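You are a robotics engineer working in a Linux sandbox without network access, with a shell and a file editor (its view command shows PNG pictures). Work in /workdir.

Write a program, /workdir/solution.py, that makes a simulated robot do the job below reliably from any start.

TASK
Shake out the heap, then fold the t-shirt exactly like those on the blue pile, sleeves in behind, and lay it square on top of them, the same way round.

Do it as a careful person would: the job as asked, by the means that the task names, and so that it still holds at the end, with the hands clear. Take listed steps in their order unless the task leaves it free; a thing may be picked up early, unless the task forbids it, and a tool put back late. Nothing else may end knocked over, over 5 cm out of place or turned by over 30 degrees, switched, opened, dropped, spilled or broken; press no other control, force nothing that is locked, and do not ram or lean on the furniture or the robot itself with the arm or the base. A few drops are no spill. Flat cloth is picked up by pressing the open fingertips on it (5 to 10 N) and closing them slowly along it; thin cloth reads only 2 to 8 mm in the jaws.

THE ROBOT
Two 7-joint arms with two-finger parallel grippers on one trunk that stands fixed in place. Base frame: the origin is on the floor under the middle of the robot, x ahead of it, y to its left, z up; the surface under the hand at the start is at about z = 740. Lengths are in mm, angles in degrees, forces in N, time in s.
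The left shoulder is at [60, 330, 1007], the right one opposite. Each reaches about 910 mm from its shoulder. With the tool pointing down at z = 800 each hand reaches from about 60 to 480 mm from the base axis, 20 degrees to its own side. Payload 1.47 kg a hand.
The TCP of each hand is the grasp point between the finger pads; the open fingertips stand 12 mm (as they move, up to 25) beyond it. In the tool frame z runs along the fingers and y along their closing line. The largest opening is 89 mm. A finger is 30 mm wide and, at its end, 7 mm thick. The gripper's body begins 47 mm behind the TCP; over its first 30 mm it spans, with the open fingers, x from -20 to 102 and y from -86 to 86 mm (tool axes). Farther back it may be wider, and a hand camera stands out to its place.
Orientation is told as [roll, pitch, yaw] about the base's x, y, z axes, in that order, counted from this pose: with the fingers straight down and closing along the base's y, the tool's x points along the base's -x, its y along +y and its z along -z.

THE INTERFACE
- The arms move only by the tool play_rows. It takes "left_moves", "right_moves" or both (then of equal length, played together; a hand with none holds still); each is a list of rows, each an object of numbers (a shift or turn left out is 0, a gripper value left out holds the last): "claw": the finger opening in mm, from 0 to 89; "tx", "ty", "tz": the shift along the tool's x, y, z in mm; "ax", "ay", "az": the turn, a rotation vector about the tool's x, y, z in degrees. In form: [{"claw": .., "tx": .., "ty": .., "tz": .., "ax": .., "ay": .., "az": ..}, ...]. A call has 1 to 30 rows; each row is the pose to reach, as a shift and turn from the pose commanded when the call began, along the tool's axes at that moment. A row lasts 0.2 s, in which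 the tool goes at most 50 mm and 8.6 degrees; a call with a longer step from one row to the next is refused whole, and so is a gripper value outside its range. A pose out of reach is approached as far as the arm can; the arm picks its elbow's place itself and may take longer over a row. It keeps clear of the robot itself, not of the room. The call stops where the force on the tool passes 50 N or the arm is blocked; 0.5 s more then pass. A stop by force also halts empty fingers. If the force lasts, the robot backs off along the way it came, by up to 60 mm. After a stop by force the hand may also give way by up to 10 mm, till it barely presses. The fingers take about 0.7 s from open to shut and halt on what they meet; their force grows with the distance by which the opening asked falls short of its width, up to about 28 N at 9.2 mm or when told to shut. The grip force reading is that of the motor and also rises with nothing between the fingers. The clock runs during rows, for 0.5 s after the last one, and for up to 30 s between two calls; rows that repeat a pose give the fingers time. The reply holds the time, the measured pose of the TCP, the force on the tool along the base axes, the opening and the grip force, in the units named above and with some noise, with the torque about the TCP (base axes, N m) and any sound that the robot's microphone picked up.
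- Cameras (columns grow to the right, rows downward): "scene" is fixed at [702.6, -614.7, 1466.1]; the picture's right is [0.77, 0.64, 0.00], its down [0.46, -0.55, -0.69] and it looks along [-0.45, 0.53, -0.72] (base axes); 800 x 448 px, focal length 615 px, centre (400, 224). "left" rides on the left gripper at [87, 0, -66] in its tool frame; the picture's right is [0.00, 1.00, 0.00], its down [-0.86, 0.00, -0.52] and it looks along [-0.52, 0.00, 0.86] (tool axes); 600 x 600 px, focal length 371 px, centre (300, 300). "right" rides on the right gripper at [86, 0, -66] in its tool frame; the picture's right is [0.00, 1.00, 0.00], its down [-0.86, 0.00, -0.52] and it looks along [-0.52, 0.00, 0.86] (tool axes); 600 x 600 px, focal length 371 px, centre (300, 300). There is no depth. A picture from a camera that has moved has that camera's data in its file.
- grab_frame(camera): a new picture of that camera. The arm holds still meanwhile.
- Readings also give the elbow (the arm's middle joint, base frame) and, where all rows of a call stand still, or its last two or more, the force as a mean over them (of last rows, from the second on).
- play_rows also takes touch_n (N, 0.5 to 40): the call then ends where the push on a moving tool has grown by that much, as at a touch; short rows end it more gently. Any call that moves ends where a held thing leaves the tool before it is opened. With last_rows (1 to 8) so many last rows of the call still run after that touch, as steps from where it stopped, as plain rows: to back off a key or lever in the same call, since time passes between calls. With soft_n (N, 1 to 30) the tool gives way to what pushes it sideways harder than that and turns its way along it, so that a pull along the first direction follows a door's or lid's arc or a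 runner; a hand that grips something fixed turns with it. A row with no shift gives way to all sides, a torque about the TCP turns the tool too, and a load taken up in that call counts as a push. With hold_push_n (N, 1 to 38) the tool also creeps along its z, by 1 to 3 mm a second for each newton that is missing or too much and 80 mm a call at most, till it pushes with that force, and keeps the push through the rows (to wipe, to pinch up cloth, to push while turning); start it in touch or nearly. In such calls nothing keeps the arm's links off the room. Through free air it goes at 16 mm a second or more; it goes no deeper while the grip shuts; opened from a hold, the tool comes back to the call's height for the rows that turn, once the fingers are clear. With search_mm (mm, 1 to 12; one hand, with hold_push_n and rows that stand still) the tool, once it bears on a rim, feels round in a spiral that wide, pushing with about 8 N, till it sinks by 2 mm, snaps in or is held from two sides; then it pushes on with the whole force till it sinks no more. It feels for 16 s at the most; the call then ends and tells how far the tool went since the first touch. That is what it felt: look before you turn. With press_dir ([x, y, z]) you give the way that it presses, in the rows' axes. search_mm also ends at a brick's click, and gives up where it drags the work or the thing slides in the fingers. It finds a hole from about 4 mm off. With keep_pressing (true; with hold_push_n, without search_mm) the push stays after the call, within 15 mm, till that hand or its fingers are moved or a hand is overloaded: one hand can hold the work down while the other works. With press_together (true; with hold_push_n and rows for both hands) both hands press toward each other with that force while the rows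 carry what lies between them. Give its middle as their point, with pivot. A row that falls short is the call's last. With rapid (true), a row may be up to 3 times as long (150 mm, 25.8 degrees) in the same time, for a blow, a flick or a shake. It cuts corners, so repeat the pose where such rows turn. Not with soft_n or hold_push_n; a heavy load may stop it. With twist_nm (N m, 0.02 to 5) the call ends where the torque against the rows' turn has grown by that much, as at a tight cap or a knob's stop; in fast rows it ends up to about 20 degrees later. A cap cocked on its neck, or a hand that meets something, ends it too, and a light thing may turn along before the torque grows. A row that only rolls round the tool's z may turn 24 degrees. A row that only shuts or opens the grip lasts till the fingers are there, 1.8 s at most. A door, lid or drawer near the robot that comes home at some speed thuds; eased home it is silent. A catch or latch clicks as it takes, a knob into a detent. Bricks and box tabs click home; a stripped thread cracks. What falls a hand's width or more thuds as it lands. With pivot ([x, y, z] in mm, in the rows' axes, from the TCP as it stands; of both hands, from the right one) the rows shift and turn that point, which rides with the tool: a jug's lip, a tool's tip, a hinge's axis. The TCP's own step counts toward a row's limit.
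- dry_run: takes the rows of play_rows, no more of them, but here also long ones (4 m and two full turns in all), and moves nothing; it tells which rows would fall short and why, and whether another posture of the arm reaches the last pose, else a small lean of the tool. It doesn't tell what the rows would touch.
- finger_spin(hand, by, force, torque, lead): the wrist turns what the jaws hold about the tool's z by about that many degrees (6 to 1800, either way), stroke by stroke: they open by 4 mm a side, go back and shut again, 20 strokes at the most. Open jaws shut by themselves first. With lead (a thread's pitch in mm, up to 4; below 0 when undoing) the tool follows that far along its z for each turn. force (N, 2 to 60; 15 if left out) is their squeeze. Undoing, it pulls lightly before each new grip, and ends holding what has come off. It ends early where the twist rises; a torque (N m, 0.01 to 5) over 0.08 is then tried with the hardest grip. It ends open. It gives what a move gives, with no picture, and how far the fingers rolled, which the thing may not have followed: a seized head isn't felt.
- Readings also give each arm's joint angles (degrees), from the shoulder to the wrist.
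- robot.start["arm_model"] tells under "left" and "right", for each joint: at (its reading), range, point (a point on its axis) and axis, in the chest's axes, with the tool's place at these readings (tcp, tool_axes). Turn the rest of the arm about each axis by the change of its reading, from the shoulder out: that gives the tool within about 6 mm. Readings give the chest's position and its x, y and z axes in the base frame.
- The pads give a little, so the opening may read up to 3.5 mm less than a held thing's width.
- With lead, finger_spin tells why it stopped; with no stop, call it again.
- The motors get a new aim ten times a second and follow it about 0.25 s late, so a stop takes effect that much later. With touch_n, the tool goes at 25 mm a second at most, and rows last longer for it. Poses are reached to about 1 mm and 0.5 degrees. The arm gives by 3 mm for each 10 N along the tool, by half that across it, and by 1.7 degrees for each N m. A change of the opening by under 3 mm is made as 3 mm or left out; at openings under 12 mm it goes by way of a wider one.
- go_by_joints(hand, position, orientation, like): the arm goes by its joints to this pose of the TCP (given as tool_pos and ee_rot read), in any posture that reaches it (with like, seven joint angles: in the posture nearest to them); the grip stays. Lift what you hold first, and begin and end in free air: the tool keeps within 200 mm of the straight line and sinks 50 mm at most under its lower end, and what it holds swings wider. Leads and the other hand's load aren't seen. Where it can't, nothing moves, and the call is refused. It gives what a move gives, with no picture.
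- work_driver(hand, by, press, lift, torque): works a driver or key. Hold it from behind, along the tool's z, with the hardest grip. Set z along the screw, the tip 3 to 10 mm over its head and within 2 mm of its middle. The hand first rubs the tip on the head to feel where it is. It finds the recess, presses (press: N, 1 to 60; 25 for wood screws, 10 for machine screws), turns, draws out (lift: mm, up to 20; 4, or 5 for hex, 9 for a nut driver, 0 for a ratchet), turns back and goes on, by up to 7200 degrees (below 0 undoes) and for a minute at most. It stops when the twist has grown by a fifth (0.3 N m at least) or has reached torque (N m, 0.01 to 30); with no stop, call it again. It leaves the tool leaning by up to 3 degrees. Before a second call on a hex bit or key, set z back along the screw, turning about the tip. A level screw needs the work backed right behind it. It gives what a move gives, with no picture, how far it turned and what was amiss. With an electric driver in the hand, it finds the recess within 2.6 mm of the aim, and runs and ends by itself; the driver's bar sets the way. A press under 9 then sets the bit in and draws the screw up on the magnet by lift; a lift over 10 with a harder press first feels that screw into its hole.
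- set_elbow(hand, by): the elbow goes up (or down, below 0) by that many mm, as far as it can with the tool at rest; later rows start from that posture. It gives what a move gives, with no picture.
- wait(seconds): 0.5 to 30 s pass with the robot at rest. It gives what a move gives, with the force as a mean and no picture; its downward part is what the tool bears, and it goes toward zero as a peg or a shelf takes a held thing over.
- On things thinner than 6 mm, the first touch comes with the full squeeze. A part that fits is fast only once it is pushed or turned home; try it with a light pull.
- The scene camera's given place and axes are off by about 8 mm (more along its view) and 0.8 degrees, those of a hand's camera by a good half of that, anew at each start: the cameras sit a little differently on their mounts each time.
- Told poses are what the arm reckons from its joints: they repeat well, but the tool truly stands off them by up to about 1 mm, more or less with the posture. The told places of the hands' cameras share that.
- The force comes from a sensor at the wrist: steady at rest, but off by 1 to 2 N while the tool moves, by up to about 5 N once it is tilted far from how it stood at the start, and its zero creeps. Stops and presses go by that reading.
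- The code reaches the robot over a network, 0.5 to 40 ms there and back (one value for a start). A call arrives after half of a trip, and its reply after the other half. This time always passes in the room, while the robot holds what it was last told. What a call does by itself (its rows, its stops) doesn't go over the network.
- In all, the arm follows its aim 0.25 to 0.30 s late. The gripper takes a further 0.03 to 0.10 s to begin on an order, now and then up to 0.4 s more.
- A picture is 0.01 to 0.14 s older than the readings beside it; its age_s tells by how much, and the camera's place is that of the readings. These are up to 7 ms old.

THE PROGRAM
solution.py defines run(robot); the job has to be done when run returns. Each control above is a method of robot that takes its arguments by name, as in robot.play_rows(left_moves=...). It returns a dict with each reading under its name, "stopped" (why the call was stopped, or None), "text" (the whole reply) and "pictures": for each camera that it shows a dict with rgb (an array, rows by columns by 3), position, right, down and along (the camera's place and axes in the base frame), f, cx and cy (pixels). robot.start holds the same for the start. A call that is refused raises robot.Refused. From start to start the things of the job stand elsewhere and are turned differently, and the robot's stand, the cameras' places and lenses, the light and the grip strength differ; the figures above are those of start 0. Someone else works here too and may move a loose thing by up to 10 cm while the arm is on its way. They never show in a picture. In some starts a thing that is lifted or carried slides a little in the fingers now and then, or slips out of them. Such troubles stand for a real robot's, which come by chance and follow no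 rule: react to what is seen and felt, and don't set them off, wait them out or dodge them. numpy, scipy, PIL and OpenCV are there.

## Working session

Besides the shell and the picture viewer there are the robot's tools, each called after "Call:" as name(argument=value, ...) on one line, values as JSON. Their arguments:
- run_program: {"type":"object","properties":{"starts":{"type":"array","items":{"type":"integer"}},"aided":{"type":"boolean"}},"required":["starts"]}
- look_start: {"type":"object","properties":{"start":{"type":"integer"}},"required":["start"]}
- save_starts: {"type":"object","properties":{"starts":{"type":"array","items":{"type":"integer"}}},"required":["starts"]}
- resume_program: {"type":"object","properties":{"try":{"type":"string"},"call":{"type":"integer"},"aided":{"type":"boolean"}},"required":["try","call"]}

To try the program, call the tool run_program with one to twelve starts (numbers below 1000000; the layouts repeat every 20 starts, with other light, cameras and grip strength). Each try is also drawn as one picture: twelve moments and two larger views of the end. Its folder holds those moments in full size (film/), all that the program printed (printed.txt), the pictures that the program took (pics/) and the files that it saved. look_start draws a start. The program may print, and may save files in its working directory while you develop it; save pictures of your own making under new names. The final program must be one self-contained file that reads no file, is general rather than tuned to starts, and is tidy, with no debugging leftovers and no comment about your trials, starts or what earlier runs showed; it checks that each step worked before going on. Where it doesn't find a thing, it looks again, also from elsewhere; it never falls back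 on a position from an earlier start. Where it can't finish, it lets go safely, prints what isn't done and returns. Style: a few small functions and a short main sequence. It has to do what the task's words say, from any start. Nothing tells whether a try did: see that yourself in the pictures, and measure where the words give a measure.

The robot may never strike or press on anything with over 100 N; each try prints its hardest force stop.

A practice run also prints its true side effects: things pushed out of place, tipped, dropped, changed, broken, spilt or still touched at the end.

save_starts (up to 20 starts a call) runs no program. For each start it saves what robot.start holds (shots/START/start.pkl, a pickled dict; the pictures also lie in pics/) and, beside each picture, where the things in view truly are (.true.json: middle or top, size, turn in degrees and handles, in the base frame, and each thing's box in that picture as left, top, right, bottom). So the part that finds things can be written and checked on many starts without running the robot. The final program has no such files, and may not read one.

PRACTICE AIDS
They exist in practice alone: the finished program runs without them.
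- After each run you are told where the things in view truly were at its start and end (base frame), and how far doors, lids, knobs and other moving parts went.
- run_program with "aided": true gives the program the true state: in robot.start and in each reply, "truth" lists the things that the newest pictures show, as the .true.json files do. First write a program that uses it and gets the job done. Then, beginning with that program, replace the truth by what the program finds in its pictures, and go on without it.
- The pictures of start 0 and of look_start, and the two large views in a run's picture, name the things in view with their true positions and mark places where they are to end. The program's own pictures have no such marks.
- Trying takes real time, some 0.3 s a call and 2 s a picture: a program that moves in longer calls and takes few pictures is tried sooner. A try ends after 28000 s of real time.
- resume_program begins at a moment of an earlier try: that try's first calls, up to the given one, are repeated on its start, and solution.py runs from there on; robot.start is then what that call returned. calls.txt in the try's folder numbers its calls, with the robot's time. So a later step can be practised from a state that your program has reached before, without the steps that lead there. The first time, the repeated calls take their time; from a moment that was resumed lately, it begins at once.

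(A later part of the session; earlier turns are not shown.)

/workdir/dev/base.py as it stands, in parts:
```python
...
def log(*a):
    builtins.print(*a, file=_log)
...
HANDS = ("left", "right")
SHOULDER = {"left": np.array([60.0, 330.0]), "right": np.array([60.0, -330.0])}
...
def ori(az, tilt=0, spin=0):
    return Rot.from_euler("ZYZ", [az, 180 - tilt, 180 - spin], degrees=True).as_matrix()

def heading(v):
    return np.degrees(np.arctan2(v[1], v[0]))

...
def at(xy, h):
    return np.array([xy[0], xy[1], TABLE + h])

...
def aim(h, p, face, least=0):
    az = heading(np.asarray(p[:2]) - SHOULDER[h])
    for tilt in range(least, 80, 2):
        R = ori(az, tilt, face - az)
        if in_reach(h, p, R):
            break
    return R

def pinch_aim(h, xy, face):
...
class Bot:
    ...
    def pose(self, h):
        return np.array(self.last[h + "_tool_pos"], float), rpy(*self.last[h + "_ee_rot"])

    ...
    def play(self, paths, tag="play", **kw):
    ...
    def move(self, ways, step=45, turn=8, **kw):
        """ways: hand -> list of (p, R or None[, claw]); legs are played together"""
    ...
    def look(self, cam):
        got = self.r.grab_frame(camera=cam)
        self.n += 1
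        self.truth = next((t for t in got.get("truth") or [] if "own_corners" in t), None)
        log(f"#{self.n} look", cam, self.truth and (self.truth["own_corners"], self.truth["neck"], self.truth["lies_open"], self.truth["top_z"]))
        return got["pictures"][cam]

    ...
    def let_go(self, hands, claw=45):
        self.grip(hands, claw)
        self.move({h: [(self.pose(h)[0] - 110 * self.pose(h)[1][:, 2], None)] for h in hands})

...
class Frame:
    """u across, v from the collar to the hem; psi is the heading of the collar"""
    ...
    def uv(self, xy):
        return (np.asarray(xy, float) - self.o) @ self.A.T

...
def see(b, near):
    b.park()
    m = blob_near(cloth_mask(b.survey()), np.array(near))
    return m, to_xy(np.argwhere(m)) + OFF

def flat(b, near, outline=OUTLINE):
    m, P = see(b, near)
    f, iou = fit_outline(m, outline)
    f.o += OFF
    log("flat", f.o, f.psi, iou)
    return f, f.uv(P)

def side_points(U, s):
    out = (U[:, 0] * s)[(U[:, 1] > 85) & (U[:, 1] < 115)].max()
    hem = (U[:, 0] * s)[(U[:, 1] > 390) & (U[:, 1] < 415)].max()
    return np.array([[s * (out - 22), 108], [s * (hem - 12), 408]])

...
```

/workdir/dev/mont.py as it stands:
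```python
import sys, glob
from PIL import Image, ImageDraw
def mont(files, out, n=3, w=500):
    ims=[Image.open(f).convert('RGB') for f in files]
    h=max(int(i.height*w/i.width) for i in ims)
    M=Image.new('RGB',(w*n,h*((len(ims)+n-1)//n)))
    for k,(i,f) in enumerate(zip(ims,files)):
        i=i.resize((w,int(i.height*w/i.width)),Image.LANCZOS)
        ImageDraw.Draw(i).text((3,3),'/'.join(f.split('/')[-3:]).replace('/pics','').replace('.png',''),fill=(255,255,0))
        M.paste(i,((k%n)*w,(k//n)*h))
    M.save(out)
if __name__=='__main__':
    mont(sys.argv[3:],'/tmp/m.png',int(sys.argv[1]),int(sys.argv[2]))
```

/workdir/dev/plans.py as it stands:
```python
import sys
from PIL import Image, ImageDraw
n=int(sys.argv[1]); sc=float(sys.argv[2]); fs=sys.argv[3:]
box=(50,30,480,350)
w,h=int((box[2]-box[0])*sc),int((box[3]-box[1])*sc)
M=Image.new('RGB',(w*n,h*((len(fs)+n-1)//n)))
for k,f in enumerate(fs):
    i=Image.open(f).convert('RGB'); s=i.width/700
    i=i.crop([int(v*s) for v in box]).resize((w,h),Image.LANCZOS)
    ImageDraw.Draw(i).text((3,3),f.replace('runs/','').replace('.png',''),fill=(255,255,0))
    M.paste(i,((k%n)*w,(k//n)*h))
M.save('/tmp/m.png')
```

View /tmp/m.png

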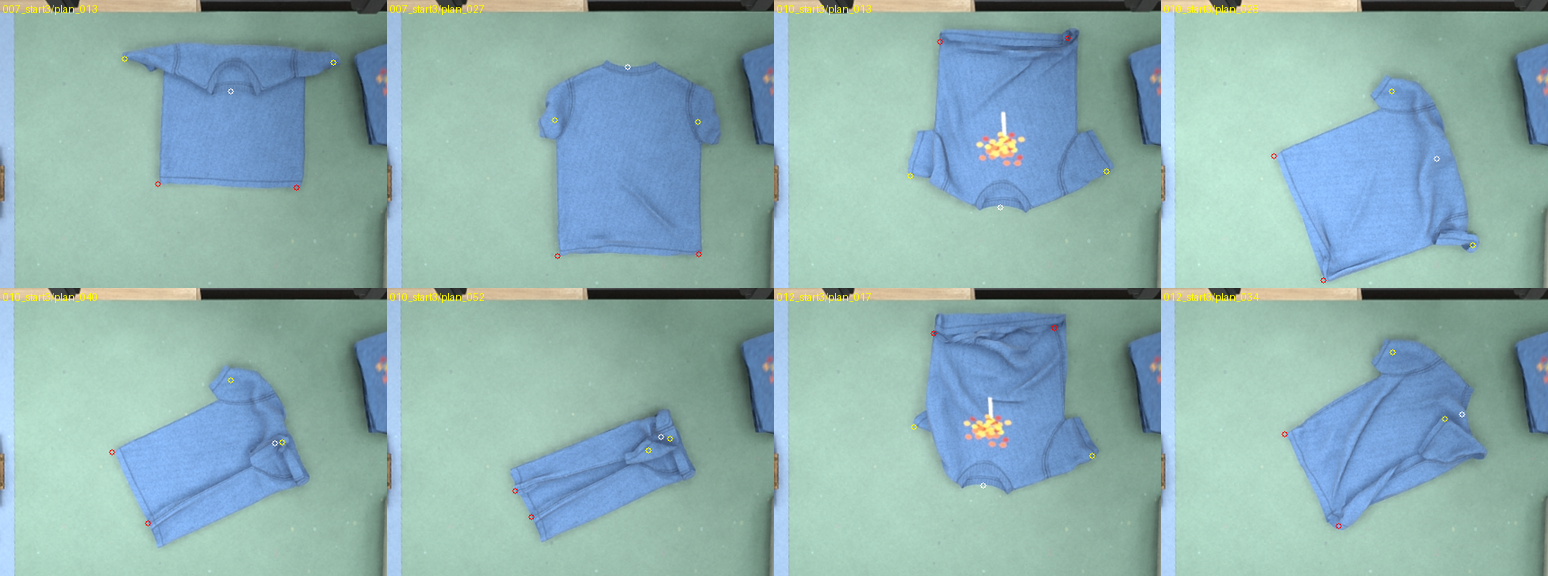

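```bash
cd /workdir; cat > dev/layouts.py <<'E'
import json,glob,numpy as np
for s in range(20):
    T={}
    for f in glob.glob(f'shots/{s}/pics/*.true.json'):
        for t in json.load(open(f))['things']:
            T[(t['name'],round(t['centre'][2]/10) if 'centre' in t else 0)]=t
    out=[];P=[]
    for (n,z),t in T.items():
        if n.startswith('folded'):
            a=np.radians(t['yaw']); c=np.array(t['centre'][:2])
            for i in(-1,1):
                for j in(-1,1): P.append(c+i*94.5*np.array([np.cos(a),np.sin(a)])+j*114.5*np.array([-np.sin(a),np.cos(a)]))
            if z>=77: out.append(f"pile {c} {t['yaw']+90:.0f}")
        elif n.startswith('blue painting'): out.append(f"heap {t['centre'][:2]}")
        else: out.append(f"{n[:10]} {t['centre'][:2]}")
    P=np.array(P)
    print(s,'rightmost',P[P[:,1].argmin()].round() if len(P) else None,*sorted(out))
E
python3 dev/layouts.py; tail -30 runs/007_start3/log.txt | cut -c1-230; tail -45 runs/011_start3/solution.py
```

```text
0 rightmost [438. -78.] heap [512.0, -259.0] pile [370.  54.] -23 washing ba [769.0, 73.0]
1 rightmost [503. -77.] heap [512.0, -209.0] pile [422.  51.] -19 washing ba [785.0, 124.0]
2 rightmost [300. -37.] heap [515.0, -263.0] pile [400.  73.] 8
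3 rightmost [ 285. -144.] heap [518.0, -291.0] pile [371. -23.] 15
4 rightmost [523.  40.] heap [515.0, -137.0] pile [431. 165.] -14
5 rightmost [349.   2.] heap [515.0, -187.0] pile [437. 121.] 14
6 rightmost [249. -32.] heap [515.0, -263.0] pile [351.  76.] 7
7 rightmost [ 325. -102.] heap [518.0, -241.0] pile [379.  36.] 29
8 rightmost [234.   2.] heap [512.0, -259.0] pile [347.  98.] 1
9 rightmost [333. -74.] heap [518.0, -241.0] pile [392.  62.] 27 washing ba [773.0, 106.0]
10 rightmost [331. -87.] heap [512.0, -259.0] pile [406.  41.] 20
11 rightmost [391. -56.] heap [512.0, -209.0] pile [481.  62.] 13 washing ba [798.0, 136.0]
12 rightmost [232. -48.] heap [515.0, -263.0] pile [345.  48.] 1 washing ba [783.0, 64.0]
13 rightmost [364.  40.] heap [615.0, -213.0] pile [468. 146.] 6
14 rightmost [472. -15.] heap [515.0, -213.0] pile [397. 115.] -21
15 rightmost [296. -59.] heap [515.0, -237.0] pile [398.  49.] 7 washing ba [764.0, 77.0]
16 rightmost [ 484. -118.] heap [515.0, -237.0] pile [392.   6.] -14
17 rightmost [ 480. -102.] heap [518.0, -241.0] pile [372.  12.] -7 washing ba [796.0, 51.0]
18 rightmost [338.  -6.] blue ringe [620.0, -762.0] heap [565.0, -163.0] pile [430. 110.] 12
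19 rightmost [528. -66.] heap [518.0, -241.0] pile [436.  58.] -15 washing ba [808.0, 91.0]
#1 [4s sim 80.0] move stop=None | l [384.7, -357.4, 781.4] F[0.2, 0.2, -0.4] w50.0 g0.0 j7 2.7 | r [463.2, -752.4, 781.6] F[0.5, 0.2, -0.2] w49.6 g0.0 j7 39.3
#2 [9s sim 81.6] move stop=stopped in row 1 (left hand): the force on the tool changed by as much | l [385.4, -357.9, 766.0] F[0.0, 0.0, 0.8] w50.0 g0.1 j7 2.6
#3 [21s sim 84.0] pinch stop=None | l [384.4, -361.4, 767.9] F[-1.9, 1.3, 7.1] w6.8 g21.5 j7 2.4
#4 [29s sim 85.6] move stop=stopped in row 1 (right hand): the force on the tool changed by as muc | r [463.2, -754.6, 766.0] F[0.3, 0.0, 1.5] w49.6 g0.2 j7 39.0
#5 [43s sim 88.3] pinch stop=None | r [463.2, -754.8, 767.5] F[-1.9, 1.2, 8.0] w5.6 g19.2 j7 39.3
#6 [61s sim 91.9] move stop=None | l [451.7, -225.8, 1198.2] F[0.0, -0.1, -0.3] w6.8 g22.0 j7 -26.2 | r [449.1, -616.7, 1196.8] F[0.5, 0.4, -0.3] w5.6 g18.6 j7 52.8
#7 [64s sim 92.6] move stop=None | l [448.7, -206.5, 1199.4] F[0.3, -1.4, -0.2] w6.8 g21.6 j7 -27.7 | r [449.6, -633.1, 1199.4] F[0.7, 2.3, -0.4] w5.6 g18.1 j7 50.7
#8 [85s sim 96.8] move stop=None | l [298.0, -198.2, 781.5] F[0.6, -2.9, 0.1] w6.8 g21.2 j7 -5.9 | r [299.6, -624.3, 779.3] F[0.6, 3.0, -0.1] w5.2 g18.3 j7 37.2
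#9 [94s sim 98.7] grip stop=None | l [299.3, -197.6, 782.3] F[0.4, -0.2, -0.1] w44.8 g0.0 j7 -6.1 | r [300.5, -624.6, 779.4] F[0.4, 0.3, 0.0] w45.2 g0.0 j7 37.3
#10 [97s sim 100.0] move stop=None | l [300.0, -197.2, 893.3] F[-0.2, 0.0, -0.1] w44.8 g0.0 j7 -10.8 | r [300.2, -623.7, 890.2] F[0.2, 0.0, 0.2] w45.2 g0.0 j7 42.3
#11 [99s sim 102.9] move stop=None | l [378.9, 99.2, 1099.5] F[0.1, 0.0, -0.2] w88.8 g0.1 j7 -14.9 | r [400.7, -429.1, 1329.1] F[0.5, 0.3, 0.3] w88.8 g0.1 j7 -15.5
#12 [100s sim 103.6] move stop=None | r [400.2, -431.0, 1330.2] F[0.3, 0.2, 0.2] w88.8 g0.2 j7 -15.3
#13 look right ([[577.0, -242.0, 742.0], [568.0, -550.0, 750.0], [291.0, -623.0, 767.0], [298.0, -160.0, 755.0]], [362.0, -388.0, 746.0], 0.71, 776.0)
#14 [105s sim 108.0] move stop=None | l [558.6, -256.3, 783.0] F[0.0, 0.1, 0.1] w50.0 g0.2 j7 -41.0 | r [550.9, -534.9, 781.4] F[0.6, 0.0, 0.1] w50.0 g0.1 j7 65.6
#15 [109s sim 109.5] move stop=stopped in row 1 (left hand): the force on the tool changed by as much | l [559.9, -255.5, 768.1] F[0.2, 0.2, 1.2] w50.0 g0.1 j7 -41.5
#16 [127s sim 115.1] pinch stop=None | l [560.0, -257.6, 769.4] F[-0.8, 1.0, 7.3] w4.0 g8.3 j7 -41.2
#17 [133s sim 116.6] move stop=stopped in row 1 (right hand): the force on the tool changed by as muc | r [551.2, -534.9, 765.4] F[0.4, -0.1, 1.6] w50.0 g0.3 j7 65.4
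#18 [141s sim 118.3] pinch stop=None | r [551.5, -535.8, 766.9] F[-0.8, 0.4, 7.0] w3.6 g28.1 j7 65.5
#19 [151s sim 121.4] move stop=None | l [420.4, -239.7, 1249.4] F[0.2, 0.5, -0.9] w3.6 g7.8 j7 -26.0 | r [418.1, -519.6, 1245.3] F[0.5, 0.3, 0.1] w3.6 g28.0 j7 62.4
#20 [160s sim 124.8] shake stop=None | l [420.6, -238.8, 1249.4] F[0.2, -0.2, -0.1] w3.6 g8.0 j7 -26.0 | r [417.6, -520.0, 1245.2] F[0.2, 0.2, -0.2] w3.6 g28.0 j7 62.4
#21 look scene ([[429.0, -227.0, 1225.0], [419.0, -529.0, 1234.0], [446.0, -552.0, 889.0], [457.0, -222.0, 897.0]], [422.0, -385.0, 826.0], 0.13, 1245.0)
#22 [173s sim 129.3] move stop=None | l [690.1, -230.0, 779.9] F[-0.6, 0.4, -0.1] w3.6 g7.8 j7 -29.6 | r [689.6, -511.4, 780.1] F[0.5, 0.3, 0.2] w3.6 g27.9 j7 72.8
#23 [176s sim 130.4] grip stop=None | l [690.2, -229.9, 779.7] F[0.3, 0.2, 0.7] w44.4 g0.1 j7 -29.6 | r [689.6, -511.6, 780.4] F[0.8, 0.2, 0.1] w44.8 g0.0 j7 72.8
#24 [178s sim 131.7] move stop=None | l [632.8, -179.1, 858.8] F[-0.1, -0.1, 0.3] w44.4 g0.2 j7 -19.7 | r [690.5, -511.5, 891.6] F[0.5, 0.2, 0.3] w44.8 g0.1 j7 72.9
#25 [180s sim 135.4] move stop=None | l [380.6, 99.0, 1100.0] F[0.3, -0.2, -0.1] w88.8 g0.1 j7 -11.0 | r [402.8, -429.1, 1329.1] F[0.3, 0.1, 0.2] w88.8 g0.0 j7 -15.4
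#26 [181s sim 136.9] move stop=None | r [399.1, -429.7, 1331.1] F[0.5, 0.2, 0.0] w88.8 g0.1 j7 -15.5
#27 look right ([[725.0, -208.0, 742.0], [729.0, -522.0, 751.0], [427.0, -528.0, 741.0], [431.0, -210.0, 741.0]], [309.0, -366.0, 742.0], 0.92, 773.0)

def fit_outline(mask, outline, turns=range(0, 360, 30)):
    from scipy.optimize import minimize
    c = to_xy(np.argwhere(mask).mean(0))
    sd = (ndi.distance_transform_edt(~mask) - ndi.distance_transform_edt(mask)) * MM
    ring = np.vstack([np.linspace(a, b, max(2, int(np.linalg.norm(b - a) / 8)), endpoint=False) for a, b in zip(outline, np.roll(outline, -1, 0))])
    mid = ring.mean(0)
    def frame(x):
        f = Frame(x[:2], x[2] / 4)
        return Frame(f.xy(-mid), f.psi)
    def cost(x):
        d = ndi.map_coordinates(sd, to_ij(frame(x).xy(ring)).T, order=1, mode="nearest")
        return np.log1p((d / 6) ** 2).mean()
    fits = [minimize(cost, [*c, 4 * t], method="Nelder-Mead", options=dict(initial_simplex=np.array([*c, 4 * t]) + np.vstack([np.zeros(3), 25 * np.eye(3)]), xatol=.3, fatol=1e-3)) for t in turns]
    best = min(fits, key=lambda r: r.fun)
    f = frame(best.x)
    d = draw(f.xy(outline))
    return f, (d & mask).sum() / (d | mask).sum()

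def run(robot):
    b = Bot(robot)
    P = np.array([[580, -240], [452, -296]])
    b.move({"right": [([440, -400, 1100], ori(-100)), ([440, -350, 950], ori(-157), 40)]})
    b.pinch({"left": (P[0], ori(-67 + 90, 0) if 0 else ori(-45, 20)), "right": (P[1], ori(-157, -10))}, width=40, rows=(0,))
    b.look("left"); b.look("right")
    def two(cs, phi, half=72):
        d = np.r_[unit(phi), 0] * half
        b.move({"left": [(np.array(c) + d, aim("left", np.array(c) + d, phi - 68, 20)) for c in cs], "right": [(np.array(c) - d, ori(phi - 180, -15)) for c in cs]})
    two([[520, -280, 850], [560, -380, 1000], [500, -300, 1200]], 23)
    b.look("scene")
    two([[480, -200, 1220]], 64)
    c, a = np.array([371, -23]), unit(15)
    def on(s, h):
        return [*(c + s * a), 782 + h]
    two([on(105, 440)], 105)
    b.look("scene")
    two([on(105, 395), on(-100, 200)], 105)
    b.look("scene")
    two([on(-70, 185), on(90, 45)], 105)
    b.look("scene")
    b.let_go(HANDS, 30)
    b.move({"left": [([380, 250, 1100], ori(-40, 10), 89)], "right": [([400, -250, 1100], ori(-20, 10), 89)]})
    b.look("scene")
    b.move({"right": [([350, -30, 1150], ori(0, 20))]})
    b.look("right")
```

```bash
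cd /workdir; cat > dev/x1.py <<'E'

def press(b, hands, claw, n=7, pre=3):
    paths = {h: [(*b.pose(h), None)] * pre for h in hands}
    b.play(paths, "press", hold_push_n=n)
    b.play({h: [(*b.pose(h), claw)] for h in hands}, "shut", hold_push_n=n)

def pinch2(b, goals, width):
    for h in ("right", "left"):
        xy, R = goals[h]
        b.move({h: [(at(xy, 120), R, width)]})
    b.move({h: [(at(xy, 34), R)] for h, (xy, R) in goals.items()})
    press(b, HANDS, 0)

def run(robot):
    b = Bot(robot)
    f, U = flat(b, (500, -380))
    sl = 1 if f.xy([100, 0])[1] > f.xy([-100, 0])[1] else -1
    def fold(f, U, s, line=90):
        Q = side_points(U, s)
        P = f.xy(Q)
        log("fold", Q, P)
        RL = aim("left", at(P[0], 25), heading(P[0] - SHOULDER["left"]), 30)
        RR = pinch_aim("right", P[1], f.psi - 180)
        pinch2(b, {"left": (P[0], RL), "right": (P[1], RR)}, 32)
        ways = {}
        for h, (u, v) in zip(HANDS, Q):
            r = abs(u) - line
            pts = [at(f.xy([s * (line + r * np.cos(t) + 8 * t / np.pi), v]), 27 + 10 * t / np.pi + 0.7 * r * np.sin(t)) for t in np.linspace(0, np.pi, 7)[1:]]
            ways[h] = [(p, aim(h, p, heading(P[0] - SHOULDER["left"]), 30) if h == "left" else RR) for p in pts]
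        b.move(ways, step=25)
        log([np.round(b.pose(h)[0] - ways[h][-1][0]) for h in HANDS], b.last["left_elbow"], b.last["right_elbow"], b.last["text"][:200])
        b.look("scene")
        b.let_go(HANDS, 30)
        b.move({"left": [([380, 0, 950], ori(-45, 20), 89)]})
    fold(f, U, sl)
    m, P = see(b, (500, -380))
    U = f.uv(P)
    edge = (U[:, 0] * sl)[(U[:, 1] > 150) & (U[:, 1] < 400)].max()
    Q = np.array([[sl * (edge - 14), 60], [sl * (edge - 14), 390]])
    P = f.xy(Q)
    RL = aim("left", at(P[0], 25), heading(P[0] - SHOULDER["left"]), 30)
    RR = pinch_aim("right", P[1], f.psi - 180)
    pinch2(b, {"left": (P[0], RL), "right": (P[1], RR)}, 36)
    g = Frame(f.o + [-50, 95], f.psi)
    b.move({h: [(at(f.xy(q), 40), None), (at(g.xy(q), 34), None)] for h, q in zip(HANDS, Q)}, step=20)
    b.let_go(HANDS, 30)
    m, P = see(b, (500, -380))
    fold(g, g.uv(P), -sl)
    m, P = see(b, (500, -380))
E
cat dev/base.py dev/x1.py > solution.py
```

```text
(no output)
```

Call:
resume_program(try="007_start3", call=52, aided=true)

```text
start 3: the program ran to its end; ended at 210 s after 40 calls; force stops 0; side effects: none; picture: runs/013_start3/film.png
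truly, at the start (base frame, mm): blue painting t-shirt middle [518.0, -291.0, 772.0], its own corners (two of the hem, then the upper outer ends) [[439.0, -295.0, 741.0], [511.0, -286.0, 741.0], [568.0, -389.0, 741.0], [463.0, -214.0, 741.0]], the middle of its top edge [602.0, -313.0, 745.0], 20% lying open; folded painting t-shirt middle [371.0, -23.0, 771.0], turned -75.0 degrees; folded painting t-shirt middle [381.0, -10.0, 750.0], turned -78.0 degrees
truly, at the end (base frame, mm): blue painting t-shirt middle [498.0, -310.0, 754.0], its own corners (two of the hem, then the upper outer ends) [[682.0, -212.0, 755.0], [741.0, -342.0, 757.0], [414.0, -408.0, 742.0], [414.0, -327.0, 749.0]], the middle of its top edge [304.0, -321.0, 757.0], 38% lying open; folded painting t-shirt middle [371.0, -23.0, 771.0], turned -75.0 degrees; folded painting t-shirt middle [381.0, -10.0, 750.0], turned -78.0 degrees
```

```bash
cd /workdir; cut -c1-250 runs/013_start3/log.txt; python3 dev/plans.py 4 0.9 runs/013_start3/plan_*.png
```

```text
#1 [0s sim 137.7] move stop=None | l [379.8, 100.7, 1099.9] F[0.4, 0.0, -0.2] w88.8 g0.0 j7 -11.3 | r [400.2, -429.8, 1330.2] F[0.3, 0.1, 0.0] w88.8 g0.0 j7 -16.0
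#2 [1s sim 138.4] move stop=None | r [399.7, -429.8, 1329.7] F[0.1, 0.4, -0.1] w88.8 g0.2 j7 -16.0
#3 look right ([[725.0, -208.0, 742.0], [729.0, -522.0, 751.0], [427.0, -528.0, 741.0], [431.0, -210.0, 741.0]], [309.0, -366.0, 742.0], 0.92, 773.0)
flat [ 299.67272969 -364.60095992] 179.43506819250518 0.9498721085409253
fold [[169.73865407 108.        ]
 [148.69823487 408.        ]] [[ 409.3410624  -195.93541072]
 [ 709.11902633 -219.93273528]]
#4 [4s sim 142.9] move stop=None | r [708.7, -220.9, 860.6] F[0.5, 0.3, -0.2] w31.6 g0.0 j7 14.1
#5 [5s sim 145.2] move stop=None | l [411.2, -196.9, 861.0] F[0.3, 0.3, 0.4] w32.4 g0.1 j7 21.0
#6 [8s sim 146.3] move stop=None | l [409.1, -195.4, 774.0] F[0.2, 0.2, 0.1] w32.4 g0.0 j7 29.1 | r [708.7, -219.7, 773.5] F[0.1, 0.1, -0.4] w31.6 g0.0 j7 14.9
#7 [12s sim 147.5] press stop=None | l [411.3, -199.2, 771.1] F[-0.5, 1.2, 4.4] w32.4 g0.1 j7 29.0 | r [709.5, -219.6, 767.0] F[0.2, 0.3, 3.0] w31.6 g0.9 j7 15.0
#8 [20s sim 149.2] shut stop=None | l [411.5, -201.8, 770.7] F[-0.9, 0.7, 6.5] w4.8 g28.0 j7 29.2 | r [710.0, -219.7, 766.8] F[-1.3, -0.6, 7.3] w3.2 g27.4 j7 15.1
#9 [37s sim 152.9] move stop=None | l [408.9, -346.6, 775.3] F[0.2, 1.8, 5.3] w4.4 g27.8 j7 23.5 | r [707.3, -328.7, 771.9] F[-0.1, -0.2, 2.8] w3.2 g28.3 j7 4.5
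[array([ 1.,  1., -2.]), array([-1.,  1., -5.])] [219.0, 108.0, 1126.0] [312.9, -347.2, 1162.0] time_s: 152.9
left_tool_pos: [408.9, -346.6, 775.3]
left_ee_rot: [3.3, 29.7, 124.4]
left_wrist_force: [0.2, 1.8, 5.3]
left_wrist_torque: [0.02, 0.03, 0.0]
left_gripper_width: 4.4
left_grasp_force: 27.
#10 look scene ([[723.0, -329.0, 746.0], [732.0, -511.0, 751.0], [430.0, -527.0, 741.0], [423.0, -367.0, 745.0]], [313.0, -364.0, 742.0], 0.62, 772.0)
#11 [47s sim 154.9] grip stop=None | l [408.9, -346.5, 776.7] F[0.5, 0.2, 1.3] w29.2 g0.1 j7 23.5 | r [707.4, -328.2, 770.9] F[0.4, 0.2, 0.8] w30.4 g0.0 j7 4.3
#12 [52s sim 156.2] move stop=None | l [381.9, -297.1, 866.5] F[0.0, 0.0, 0.0] w29.6 g0.0 j7 23.7 | r [708.1, -328.5, 881.6] F[0.5, 0.2, 0.4] w30.4 g0.0 j7 3.4
#13 [53s sim 158.3] move stop=None | l [381.6, -0.3, 951.0] F[-0.1, 0.0, 0.0] w88.8 g0.0 j7 -5.9
#14 [55s sim 162.2] move stop=None | l [380.2, 99.3, 1100.8] F[0.1, -0.1, 0.2] w88.8 g0.1 j7 -10.2 | r [400.0, -430.5, 1329.2] F[0.4, 0.1, 0.1] w88.8 g0.0 j7 -17.6
#15 [56s sim 163.7] move stop=None | r [399.0, -429.5, 1330.3] F[0.7, 0.1, 0.3] w88.8 g0.1 j7 -17.5
#16 look right ([[721.0, -307.0, 755.0], [733.0, -511.0, 751.0], [430.0, -527.0, 741.0], [424.0, -353.0, 749.0]], [312.0, -365.0, 742.0], 0.64, 775.0)
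#17 [58s sim 167.8] move stop=None | r [691.6, -302.6, 862.1] F[0.5, 0.0, 0.2] w36.0 g0.0 j7 7.6
#18 [60s sim 170.5] move stop=None | l [360.8, -296.2, 858.8] F[0.0, 0.1, 0.7] w36.0 g0.0 j7 19.5
#19 [65s sim 172.4] move stop=None | l [360.4, -296.2, 774.2] F[0.4, 0.1, 0.7] w36.0 g0.1 j7 25.0 | r [690.2, -299.0, 772.9] F[0.7, 0.2, 1.6] w36.0 g0.2 j7 8.7
#20 [70s sim 173.6] press stop=None | l [362.8, -300.4, 769.7] F[0.4, 1.1, 3.3] w36.0 g0.2 j7 24.8 | r [691.2, -298.5, 770.5] F[0.5, 0.2, 4.8] w36.0 g0.3 j7 8.8
#21 [77s sim 175.1] shut stop=None | l [362.9, -303.0, 769.1] F[-1.1, 1.3, 6.6] w0.0 g23.0 j7 24.8 | r [691.6, -299.3, 770.6] F[-0.9, -0.3, 7.5] w4.0 g28.2 j7 8.7
#22 [87s sim 177.0] move stop=None | l [310.7, -200.4, 770.9] F[-0.3, 0.2, 0.3] w0.0 g23.1 j7 34.0 | r [639.1, -204.8, 771.4] F[1.2, 0.1, 3.2] w3.6 g28.4 j7 18.8
#23 [90s sim 178.2] grip stop=None | l [310.5, -200.2, 770.8] F[0.0, 0.2, 0.4] w30.0 g0.1 j7 34.0 | r [639.1, -203.0, 771.1] F[0.7, 1.1, 2.9] w29.6 g0.1 j7 18.9
#24 [94s sim 179.5] move stop=None | l [285.1, -150.8, 865.9] F[0.1, 0.2, 0.1] w30.0 g0.1 j7 21.2 | r [639.1, -204.2, 880.2] F[0.3, 0.3, 0.1] w29.6 g0.0 j7 17.0
#25 [95s sim 182.8] move stop=None | l [380.4, 99.7, 1100.2] F[-0.2, 0.1, 0.3] w88.8 g0.0 j7 -10.3 | r [400.2, -430.9, 1330.1] F[0.3, 0.2, 0.3] w88.4 g0.0 j7 -15.7
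#26 [96s sim 183.5] move stop=None | r [400.6, -429.7, 1329.1] F[0.4, 0.2, 0.4] w88.4 g0.1 j7 -16.1
#27 look right ([[674.0, -207.0, 755.0], [746.0, -382.0, 752.0], [470.0, -514.0, 741.0], [429.0, -343.0, 749.0]], [320.0, -374.0, 742.0], 0.61, 775.0)
fold [[-187.28129291  108.        ]
 [-144.54270997  408.        ]] [[ 355.82093129 -457.93800346]
 [ 656.22774089 -418.15942608]]
#28 [99s sim 187.4] move stop=None | r [656.9, -420.5, 861.1] F[0.7, 0.2, 0.3] w32.0 g0.1 j7 -8.4
#29 [100s sim 190.8] move stop=None | l [356.5, -457.0, 858.7] F[0.2, 0.7, 0.2] w31.6 g0.0 j7 20.5
#30 [104s sim 192.5] move stop=None | l [357.4, -457.9, 774.1] F[0.1, 0.4, 0.3] w31.6 g0.0 j7 22.5 | r [657.1, -417.2, 774.2] F[0.3, 0.4, 0.4] w32.0 g0.0 j7 -7.7
#31 [108s sim 193.7] press stop=None | l [358.6, -463.3, 769.3] F[0.4, 0.8, 1.4] w31.6 g0.3 j7 20.8 | r [657.5, -417.2, 767.2] F[-0.5, 0.3, 3.7] w32.0 g0.2 j7 -7.8
#32 [120s sim 196.6] shut stop=None | l [360.8, -467.9, 768.8] F[-0.4, 2.0, 6.1] w2.0 g27.4 j7 19.4 | r [658.1, -416.0, 767.0] F[-1.4, 1.3, 7.6] w2.0 g28.2 j7 -7.9
#33 [134s sim 199.7] move stop=None | l [357.3, -271.1, 773.7] F[0.4, 0.1, 2.1] w2.0 g27.9 j7 23.2 | r [655.5, -317.8, 772.7] F[0.1, 0.2, 0.9] w2.0 g27.6 j7 2.3
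[array([-0.,  0., -3.]), array([-2., -1., -4.])] [202.0, 143.0, 1190.1] [281.9, -328.2, 1205.1] time_s: 199.7
left_tool_pos: [357.3, -271.1, 773.7]
left_ee_rot: [-3.3, 29.6, 109.6]
left_wrist_force: [0.4, 0.1, 2.1]
left_wrist_torque: [-0.04, -0.04, 0.01]
left_gripper_width: 2.0
left_grasp_force:
#34 look scene ([[681.0, -211.0, 755.0], [742.0, -331.0, 756.0], [420.0, -395.0, 743.0], [414.0, -325.0, 753.0]], [306.0, -310.0, 760.0], 0.36, 782.0)
#35 [141s sim 200.8] grip stop=None | l [357.3, -271.0, 772.7] F[0.4, 0.6, 0.9] w30.0 g0.0 j7 23.3 | r [655.4, -317.9, 772.6] F[0.4, 0.5, 0.4] w30.0 g0.1 j7 2.7
#36 [147s sim 202.8] move stop=None | l [332.9, -222.4, 868.3] F[0.2, 0.3, 0.1] w30.0 g0.1 j7 17.2 | r [656.0, -318.3, 881.4] F[0.4, 0.4, 0.5] w30.0 g0.0 j7 2.5
#37 [148s sim 204.5] move stop=None | l [379.0, -0.4, 950.2] F[-0.2, 0.0, 0.0] w88.8 g0.0 j7 -7.2
#38 [150s sim 208.2] move stop=None | l [380.4, 100.1, 1100.8] F[0.2, 0.3, 0.2] w88.8 g0.1 j7 -11.1 | r [401.5, -430.8, 1329.7] F[0.3, 0.1, 0.3] w88.8 g0.0 j7 -15.2
#39 [151s sim 209.7] move stop=None | r [399.0, -430.4, 1330.7] F[0.4, 0.2, 0.2] w88.8 g0.1 j7 -15.1
#40 look right ([[682.0, -212.0, 755.0], [741.0, -342.0, 757.0], [414.0, -408.0, 742.0], [414.0, -327.0, 749.0]], [304.0, -321.0, 757.0], 0.38, 783.0)
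```

View /tmp/m.png

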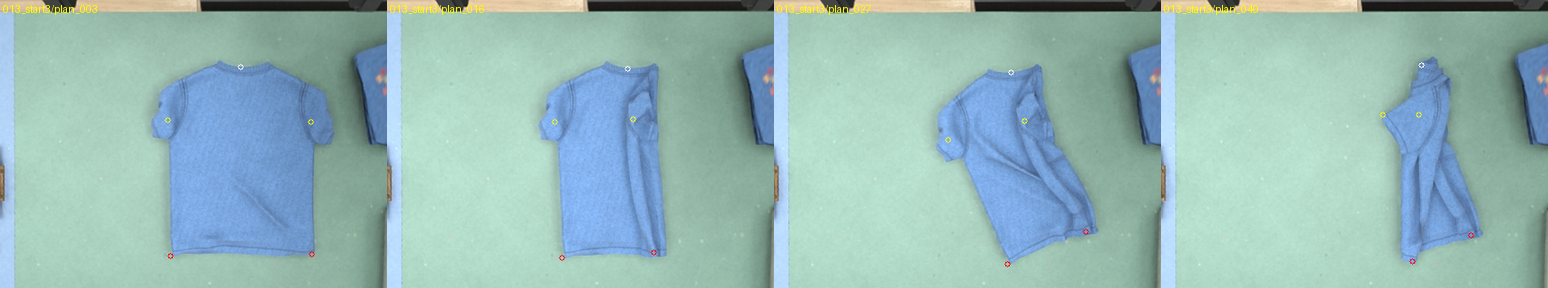

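View /workdir/runs/013_start3/film.png

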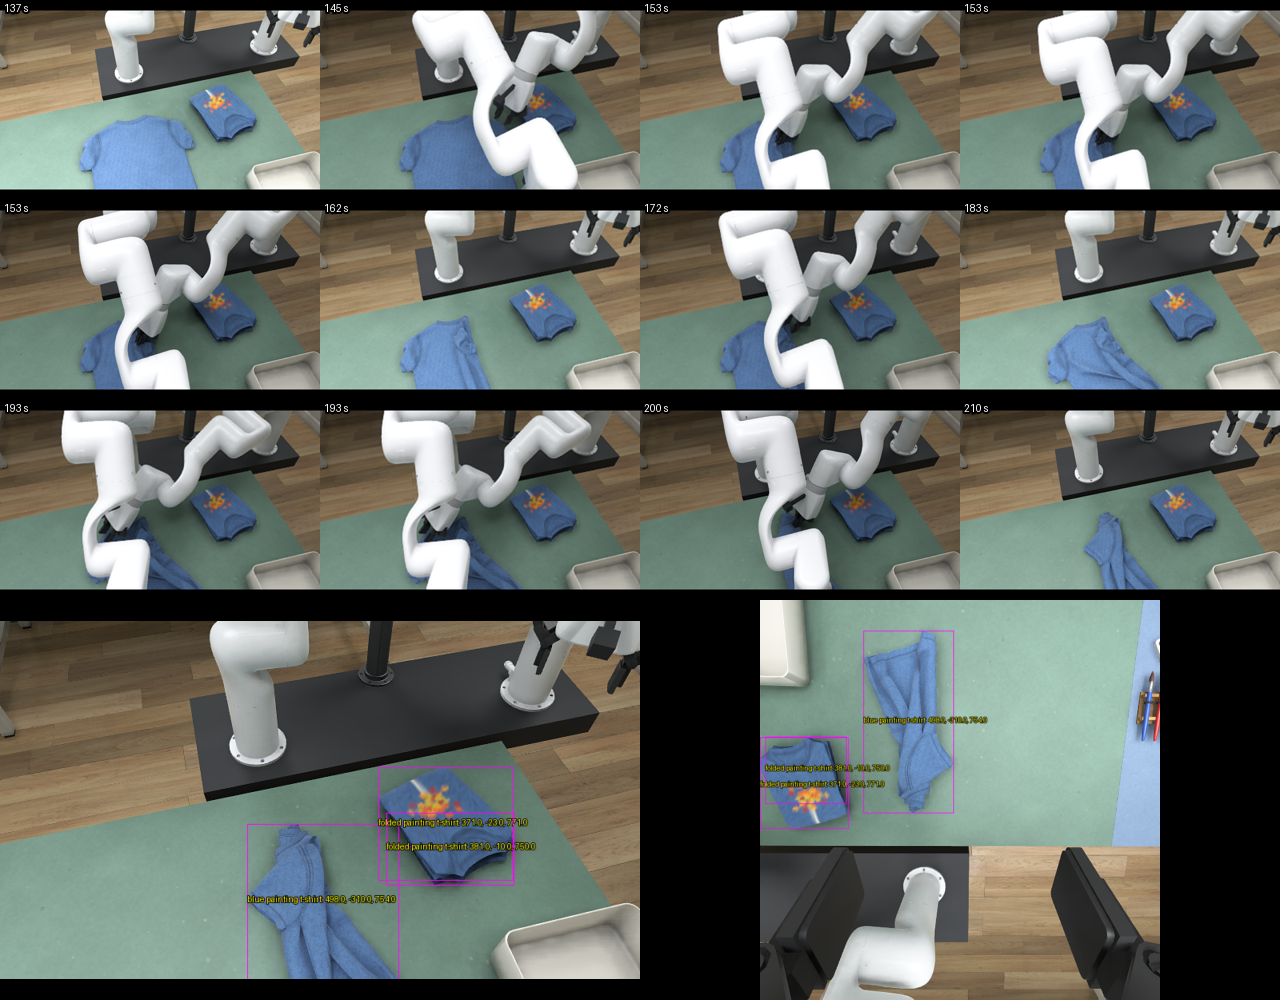

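```bash
cd /workdir; cat > dev/x2.py <<'E'

def press(b, hands, claw, n=7, pre=3):
    paths = {h: [(*b.pose(h), None)] * pre for h in hands}
    b.play(paths, "press", hold_push_n=n)
    if claw is not None:
        b.play({h: [(*b.pose(h), claw)] for h in hands}, "shut", hold_push_n=n)

def tcp(xy, h, R):
    """TCP that puts the fingertips h over xy"""
    return at(xy, h) - 25 * R[:, 2]

def pinch2(b, goals, width, top=10):
    for h in ("right", "left"):
        xy, R = goals[h]
        b.move({h: [(tcp(xy, 100, R), R, width)]})
    b.move({h: [(tcp(xy, top + 14 * np.hypot(*R[:2, 2]), R), R)] for h, (xy, R) in goals.items()})
    press(b, HANDS, 0)

def close_look(b, xy):
    b.move({"left": [([380, 250, 1100], ori(-20, 10), 89)], "right": [([xy[0] - 20, xy[1], 1060], ori(0, 25), 89)]})
    b.look("right")

def run(robot):
    b = Bot(robot)
    f, U = flat(b, (500, -380))
    sl = 1 if f.xy([100, 0])[1] > f.xy([-100, 0])[1] else -1
    def fold(f, U, s, line=94, shift=None):
        Q = side_points(U, s)
        P = f.xy(Q)
        log("fold", Q, P)
        RL = aim("left", at(P[0], 25), heading(P[0] - SHOULDER["left"]), 30)
        RR = pinch_aim("right", P[1], f.psi - 180)
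        pinch2(b, {"left": (P[0], RL), "right": (P[1], RR)}, 32)
        ways = {}
        for h, (u, v), R in zip(HANDS, Q, (RL, RR)):
            r = abs(u) - line
            ways[h] = [(tcp(f.xy([s * (line + r * np.cos(t) + 8 * t / np.pi), v]), 4 + 16 * t / np.pi + 0.7 * r * np.sin(t), R), R) for t in np.linspace(0, np.pi, 7)[1:]]
        b.move(ways, step=25)
        press(b, HANDS, None, 3)
        if shift is not None:
            b.move({h: [(b.pose(h)[0] + [*shift, 0], None)] for h in HANDS}, step=15, hold_push_n=3)
        b.play({h: [(*b.pose(h), 30)] for h in HANDS}, "unpinch", hold_push_n=3)
        b.move({h: [(b.pose(h)[0] + [0, 0, 100], None)] for h in HANDS})
        b.move({"left": [([380, 0, 950], ori(-45, 20), 89)]})
    fold(f, U, sl, shift=(-50, 95))
    m, P = see(b, (500, -380))
    H1 = [(0, 12), (54, 0), (88, 15), (88, 428), (-160, 428), (-160, 172), (-185, 150), (-185, 100), (-136, 45), (-54, 0)]
    g, U = flat(b, (500, -300), np.array(H1, float) * [sl, 1])
    fold(g, U, -sl)
    S = np.array([(0, 12), (54, 0), (90, 15), (90, 428), (-90, 428), (-90, 15), (-54, 0)], float)
    m, P = see(b, (500, -300))
    close_look(b, (480, -270))
E
cat dev/base.py dev/x2.py > solution.py
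```

```text
(no output)
```

Call:
resume_program(try="007_start3", call=52, aided=true)

```text
start 3: the program ran to its end; ended at 200 s after 35 calls; force stops 0; side effects: none; picture: runs/014_start3/film.png
truly, at the start (base frame, mm): blue painting t-shirt middle [518.0, -291.0, 772.0], its own corners (two of the hem, then the upper outer ends) [[439.0, -295.0, 741.0], [511.0, -286.0, 741.0], [568.0, -389.0, 741.0], [463.0, -214.0, 741.0]], the middle of its top edge [602.0, -313.0, 745.0], 20% lying open; folded painting t-shirt middle [371.0, -23.0, 771.0], turned -75.0 degrees; folded painting t-shirt middle [381.0, -10.0, 750.0], turned -78.0 degrees
truly, at the end (base frame, mm): blue painting t-shirt middle [469.0, -308.0, 748.0], its own corners (two of the hem, then the upper outer ends) [[684.0, -211.0, 753.0], [688.0, -341.0, 763.0], [391.0, -519.0, 743.0], [385.0, -257.0, 750.0]], the middle of its top edge [270.0, -294.0, 742.0], 63% lying open; folded painting t-shirt middle [371.0, -26.0, 771.0], turned -75.0 degrees; folded painting t-shirt middle [381.0, -13.0, 750.0], turned -77.0 degrees
```

```bash
cd /workdir; cut -c1-220 runs/014_start3/log.txt; python3 dev/mont.py 3 520 runs/014_start3/plan_*.png $(ls runs/014_start3/pics/*.png | tail -1)
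```

```text
#1 [1s sim 137.7] move stop=None | l [379.8, 100.7, 1099.9] F[0.5, 0.0, -0.2] w88.8 g0.0 j7 -11.3 | r [400.2, -429.8, 1330.2] F[0.3, 0.1, 0.1] w88.8 g0.0 j7 -16.0
#2 [1s sim 138.4] move stop=None | r [399.7, -429.8, 1329.7] F[0.3, 0.3, -0.1] w88.8 g0.2 j7 -16.0
#3 look right ([[725.0, -208.0, 742.0], [729.0, -522.0, 751.0], [427.0, -528.0, 741.0], [431.0, -210.0, 741.0]], [309.0, -366.0, 742.0], 0.92, 773.0)
flat [ 299.76808096 -364.86710596] 179.49119906846514 0.9507285062840618
fold [[169.89173533 108.        ]
 [148.55711636 408.        ]] [[ 409.27248412 -195.94112387]
 [ 709.07120108 -219.93894207]]
#4 [4s sim 142.2] move stop=None | r [709.9, -220.0, 865.7] F[0.9, 0.2, 1.0] w32.0 g0.0 j7 14.4
#5 [6s sim 144.5] move stop=None | l [403.6, -186.4, 862.7] F[0.9, 0.1, 1.0] w32.4 g0.1 j7 21.0
#6 [9s sim 145.6] move stop=None | l [402.7, -185.4, 778.5] F[0.2, 0.3, 0.2] w32.4 g0.1 j7 29.3 | r [709.0, -219.7, 774.8] F[0.0, -0.4, -0.4] w32.0 g0.1 j7 14.4
#7 [14s sim 146.8] press stop=None | l [405.5, -188.9, 772.3] F[0.1, 0.3, 0.7] w32.4 g0.1 j7 29.3 | r [709.8, -219.8, 767.5] F[0.1, 0.2, 2.5] w32.0 g0.9 j7 14.6
#8 [27s sim 148.9] shut stop=None | l [407.0, -192.8, 770.8] F[0.1, -0.1, 5.9] w4.0 g28.0 j7 29.0 | r [709.9, -220.1, 767.2] F[-1.2, -0.6, 7.5] w3.6 g27.7 j7 14.4
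#9 [41s sim 151.8] move stop=None | l [402.2, -328.4, 779.2] F[0.0, 1.6, 3.5] w4.0 g27.8 j7 28.7 | r [707.5, -320.5, 780.6] F[0.5, 0.3, 0.5] w3.6 g27.9 j7 5.0
#10 [48s sim 152.9] press stop=None | l [402.0, -328.4, 779.4] F[0.2, 1.4, 3.2] w4.0 g27.9 j7 28.7 | r [707.5, -320.4, 777.2] F[0.5, 0.5, 0.5] w3.6 g27.9 j7 5.1
#11 [63s sim 155.0] move stop=None | l [360.2, -248.5, 776.4] F[2.1, -3.7, 16.5] w4.0 g27.7 j7 38.4 | r [657.6, -225.4, 771.8] F[0.6, 0.2, 2.2] w3.6 g27.7 j7 14.9
#12 [68s sim 156.0] unpinch stop=None | l [356.6, -243.1, 773.1] F[0.8, -2.3, 9.4] w31.2 g1.7 j7 38.3 | r [657.3, -225.2, 770.8] F[0.7, 0.2, 0.6] w29.6 g0.0 j7 15.0
#13 [74s sim 157.2] move stop=None | l [355.7, -239.6, 865.3] F[-0.2, 0.6, 0.0] w30.0 g0.1 j7 29.3 | r [657.4, -225.2, 871.6] F[0.7, 0.6, 0.5] w29.6 g0.1 j7 13.9
#14 [76s sim 159.2] move stop=None | l [380.4, -0.4, 950.0] F[0.4, 0.1, 0.2] w88.8 g0.1 j7 -3.1
#15 [78s sim 162.3] move stop=None | l [381.3, 99.3, 1100.1] F[0.4, 0.3, -0.5] w88.8 g0.1 j7 -7.6 | r [401.1, -430.4, 1329.7] F[1.0, 0.6, -0.2] w88.8 g0.0 j7 -15.8
#16 [79s sim 163.1] move stop=None | r [400.0, -430.3, 1330.4] F[0.6, 0.1, 0.1] w88.8 g0.1 j7 -15.7
#17 look right ([[678.0, -207.0, 753.0], [697.0, -425.0, 751.0], [390.0, -514.0, 741.0], [384.0, -257.0, 750.0]], [269.0, -292.0, 742.0], 0.69, 783.0)
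#18 [80s sim 163.9] move stop=None | l [380.1, 100.2, 1100.1] F[0.0, 0.2, 0.0] w88.8 g0.1 j7 -7.6 | r [399.9, -430.3, 1330.3] F[0.5, 0.0, 0.2] w88.8 g0.1 j7 -15.7
#19 [81s sim 164.7] move stop=None | r [400.4, -429.1, 1330.2] F[0.7, 0.2, 0.3] w88.8 g0.2 j7 -15.6
#20 look right ([[678.0, -207.0, 753.0], [697.0, -425.0, 751.0], [390.0, -514.0, 741.0], [384.0, -257.0, 750.0]], [269.0, -292.0, 742.0], 0.69, 783.0)
flat [ 261.33636418 -307.95209112] 184.47089714773148 0.9148936170212766
fold [[-201.58215806  108.        ]
 [-139.22723741  408.        ]] [[ 384.72160209 -500.50195353]
 [ 678.94798429 -414.95096205]]
#21 [84s sim 168.9] move stop=None | r [675.9, -417.8, 863.6] F[0.6, 0.3, 0.3] w31.6 g0.0 j7 -13.0
#22 [87s sim 172.7] move stop=None | l [376.1, -478.5, 847.2] F[0.2, 0.9, -0.1] w31.6 g0.0 j7 18.7
#23 [95s sim 176.5] move stop=None | l [375.6, -476.8, 780.1] F[0.5, 0.8, 0.6] w31.6 g0.1 j7 171.5 | r [678.9, -414.1, 774.8] F[0.7, -0.2, 0.4] w31.6 g0.1 j7 -13.3
#24 [100s sim 177.5] press stop=None | l [375.7, -476.8, 780.1] F[0.7, 0.7, 0.6] w31.6 g0.1 j7 171.5 | r [678.8, -414.4, 768.6] F[0.6, 0.2, 0.5] w31.6 g0.1 j7 -13.3
#25 [132s sim 183.0] shut stop=None | l [376.1, -476.8, 779.7] F[0.5, 0.5, 0.3] w0.0 g22.5 j7 172.1 | r [680.3, -414.1, 767.9] F[-1.5, 0.6, 7.0] w2.4 g28.2 j7 -13.3
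#26 [151s sim 186.5] move stop=stopped in row 13 (left hand): the arm was blocked (hand on something  | l [363.1, -280.4, 796.6] F[0.3, 0.5, 0.3] w0.0 g22.7 j7 82.7 | r [670.5, -335.1, 783.8] F[0.1, 0.1, 0.1] w2.4 g28.0 
#27 [158s sim 187.6] press stop=None | l [364.3, -281.4, 796.5] F[0.5, 0.8, 0.3] w0.0 g22.9 j7 82.6 | r [670.5, -334.7, 780.9] F[0.3, 0.2, 0.6] w2.4 g27.8 j7 -5.5
#28 [165s sim 188.8] unpinch stop=None | l [364.4, -284.1, 795.4] F[0.5, 0.7, -0.1] w30.0 g0.0 j7 82.5 | r [671.0, -335.1, 780.3] F[0.3, 0.3, 0.4] w29.6 g0.1 j7 -5.5
#29 [169s sim 190.7] move stop=None | l [364.9, -284.8, 892.2] F[0.3, 1.0, 0.3] w30.0 g0.0 j7 83.7 | r [671.1, -335.5, 879.2] F[0.2, 0.3, 0.5] w29.6 g0.2 j7 -5.4
#30 [170s sim 192.8] move stop=None | l [379.5, 0.5, 949.1] F[-0.1, 0.8, 0.3] w88.4 g0.0 j7 121.7
#31 [172s sim 196.5] move stop=None | l [379.5, 99.4, 1100.2] F[-0.1, -0.1, 0.0] w88.4 g0.0 j7 137.4 | r [401.8, -429.4, 1331.2] F[0.3, 0.2, 0.6] w88.4 g0.0 j7 -14.0
#32 [173s sim 198.1] move stop=None | r [399.4, -429.8, 1330.3] F[0.4, 0.4, 0.6] w88.8 g0.2 j7 -14.6
#33 look right ([[684.0, -211.0, 753.0], [688.0, -341.0, 763.0], [391.0, -519.0, 743.0], [385.0, -257.0, 750.0]], [270.0, -294.0, 742.0], 0.63, 783.0)
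#34 [176s sim 200.3] move stop=None | l [379.6, 249.7, 1100.9] F[-0.2, -0.3, 0.1] w88.4 g0.0 j7 135.4 | r [461.4, -269.6, 1061.0] F[0.3, 0.0, 0.4] w88.8 g0.0 j7 6.4
#35 look right ([[684.0, -211.0, 753.0], [688.0, -341.0, 763.0], [391.0, -519.0, 743.0], [385.0, -257.0, 750.0]], [270.0, -294.0, 742.0], 0.63, 783.0)
```

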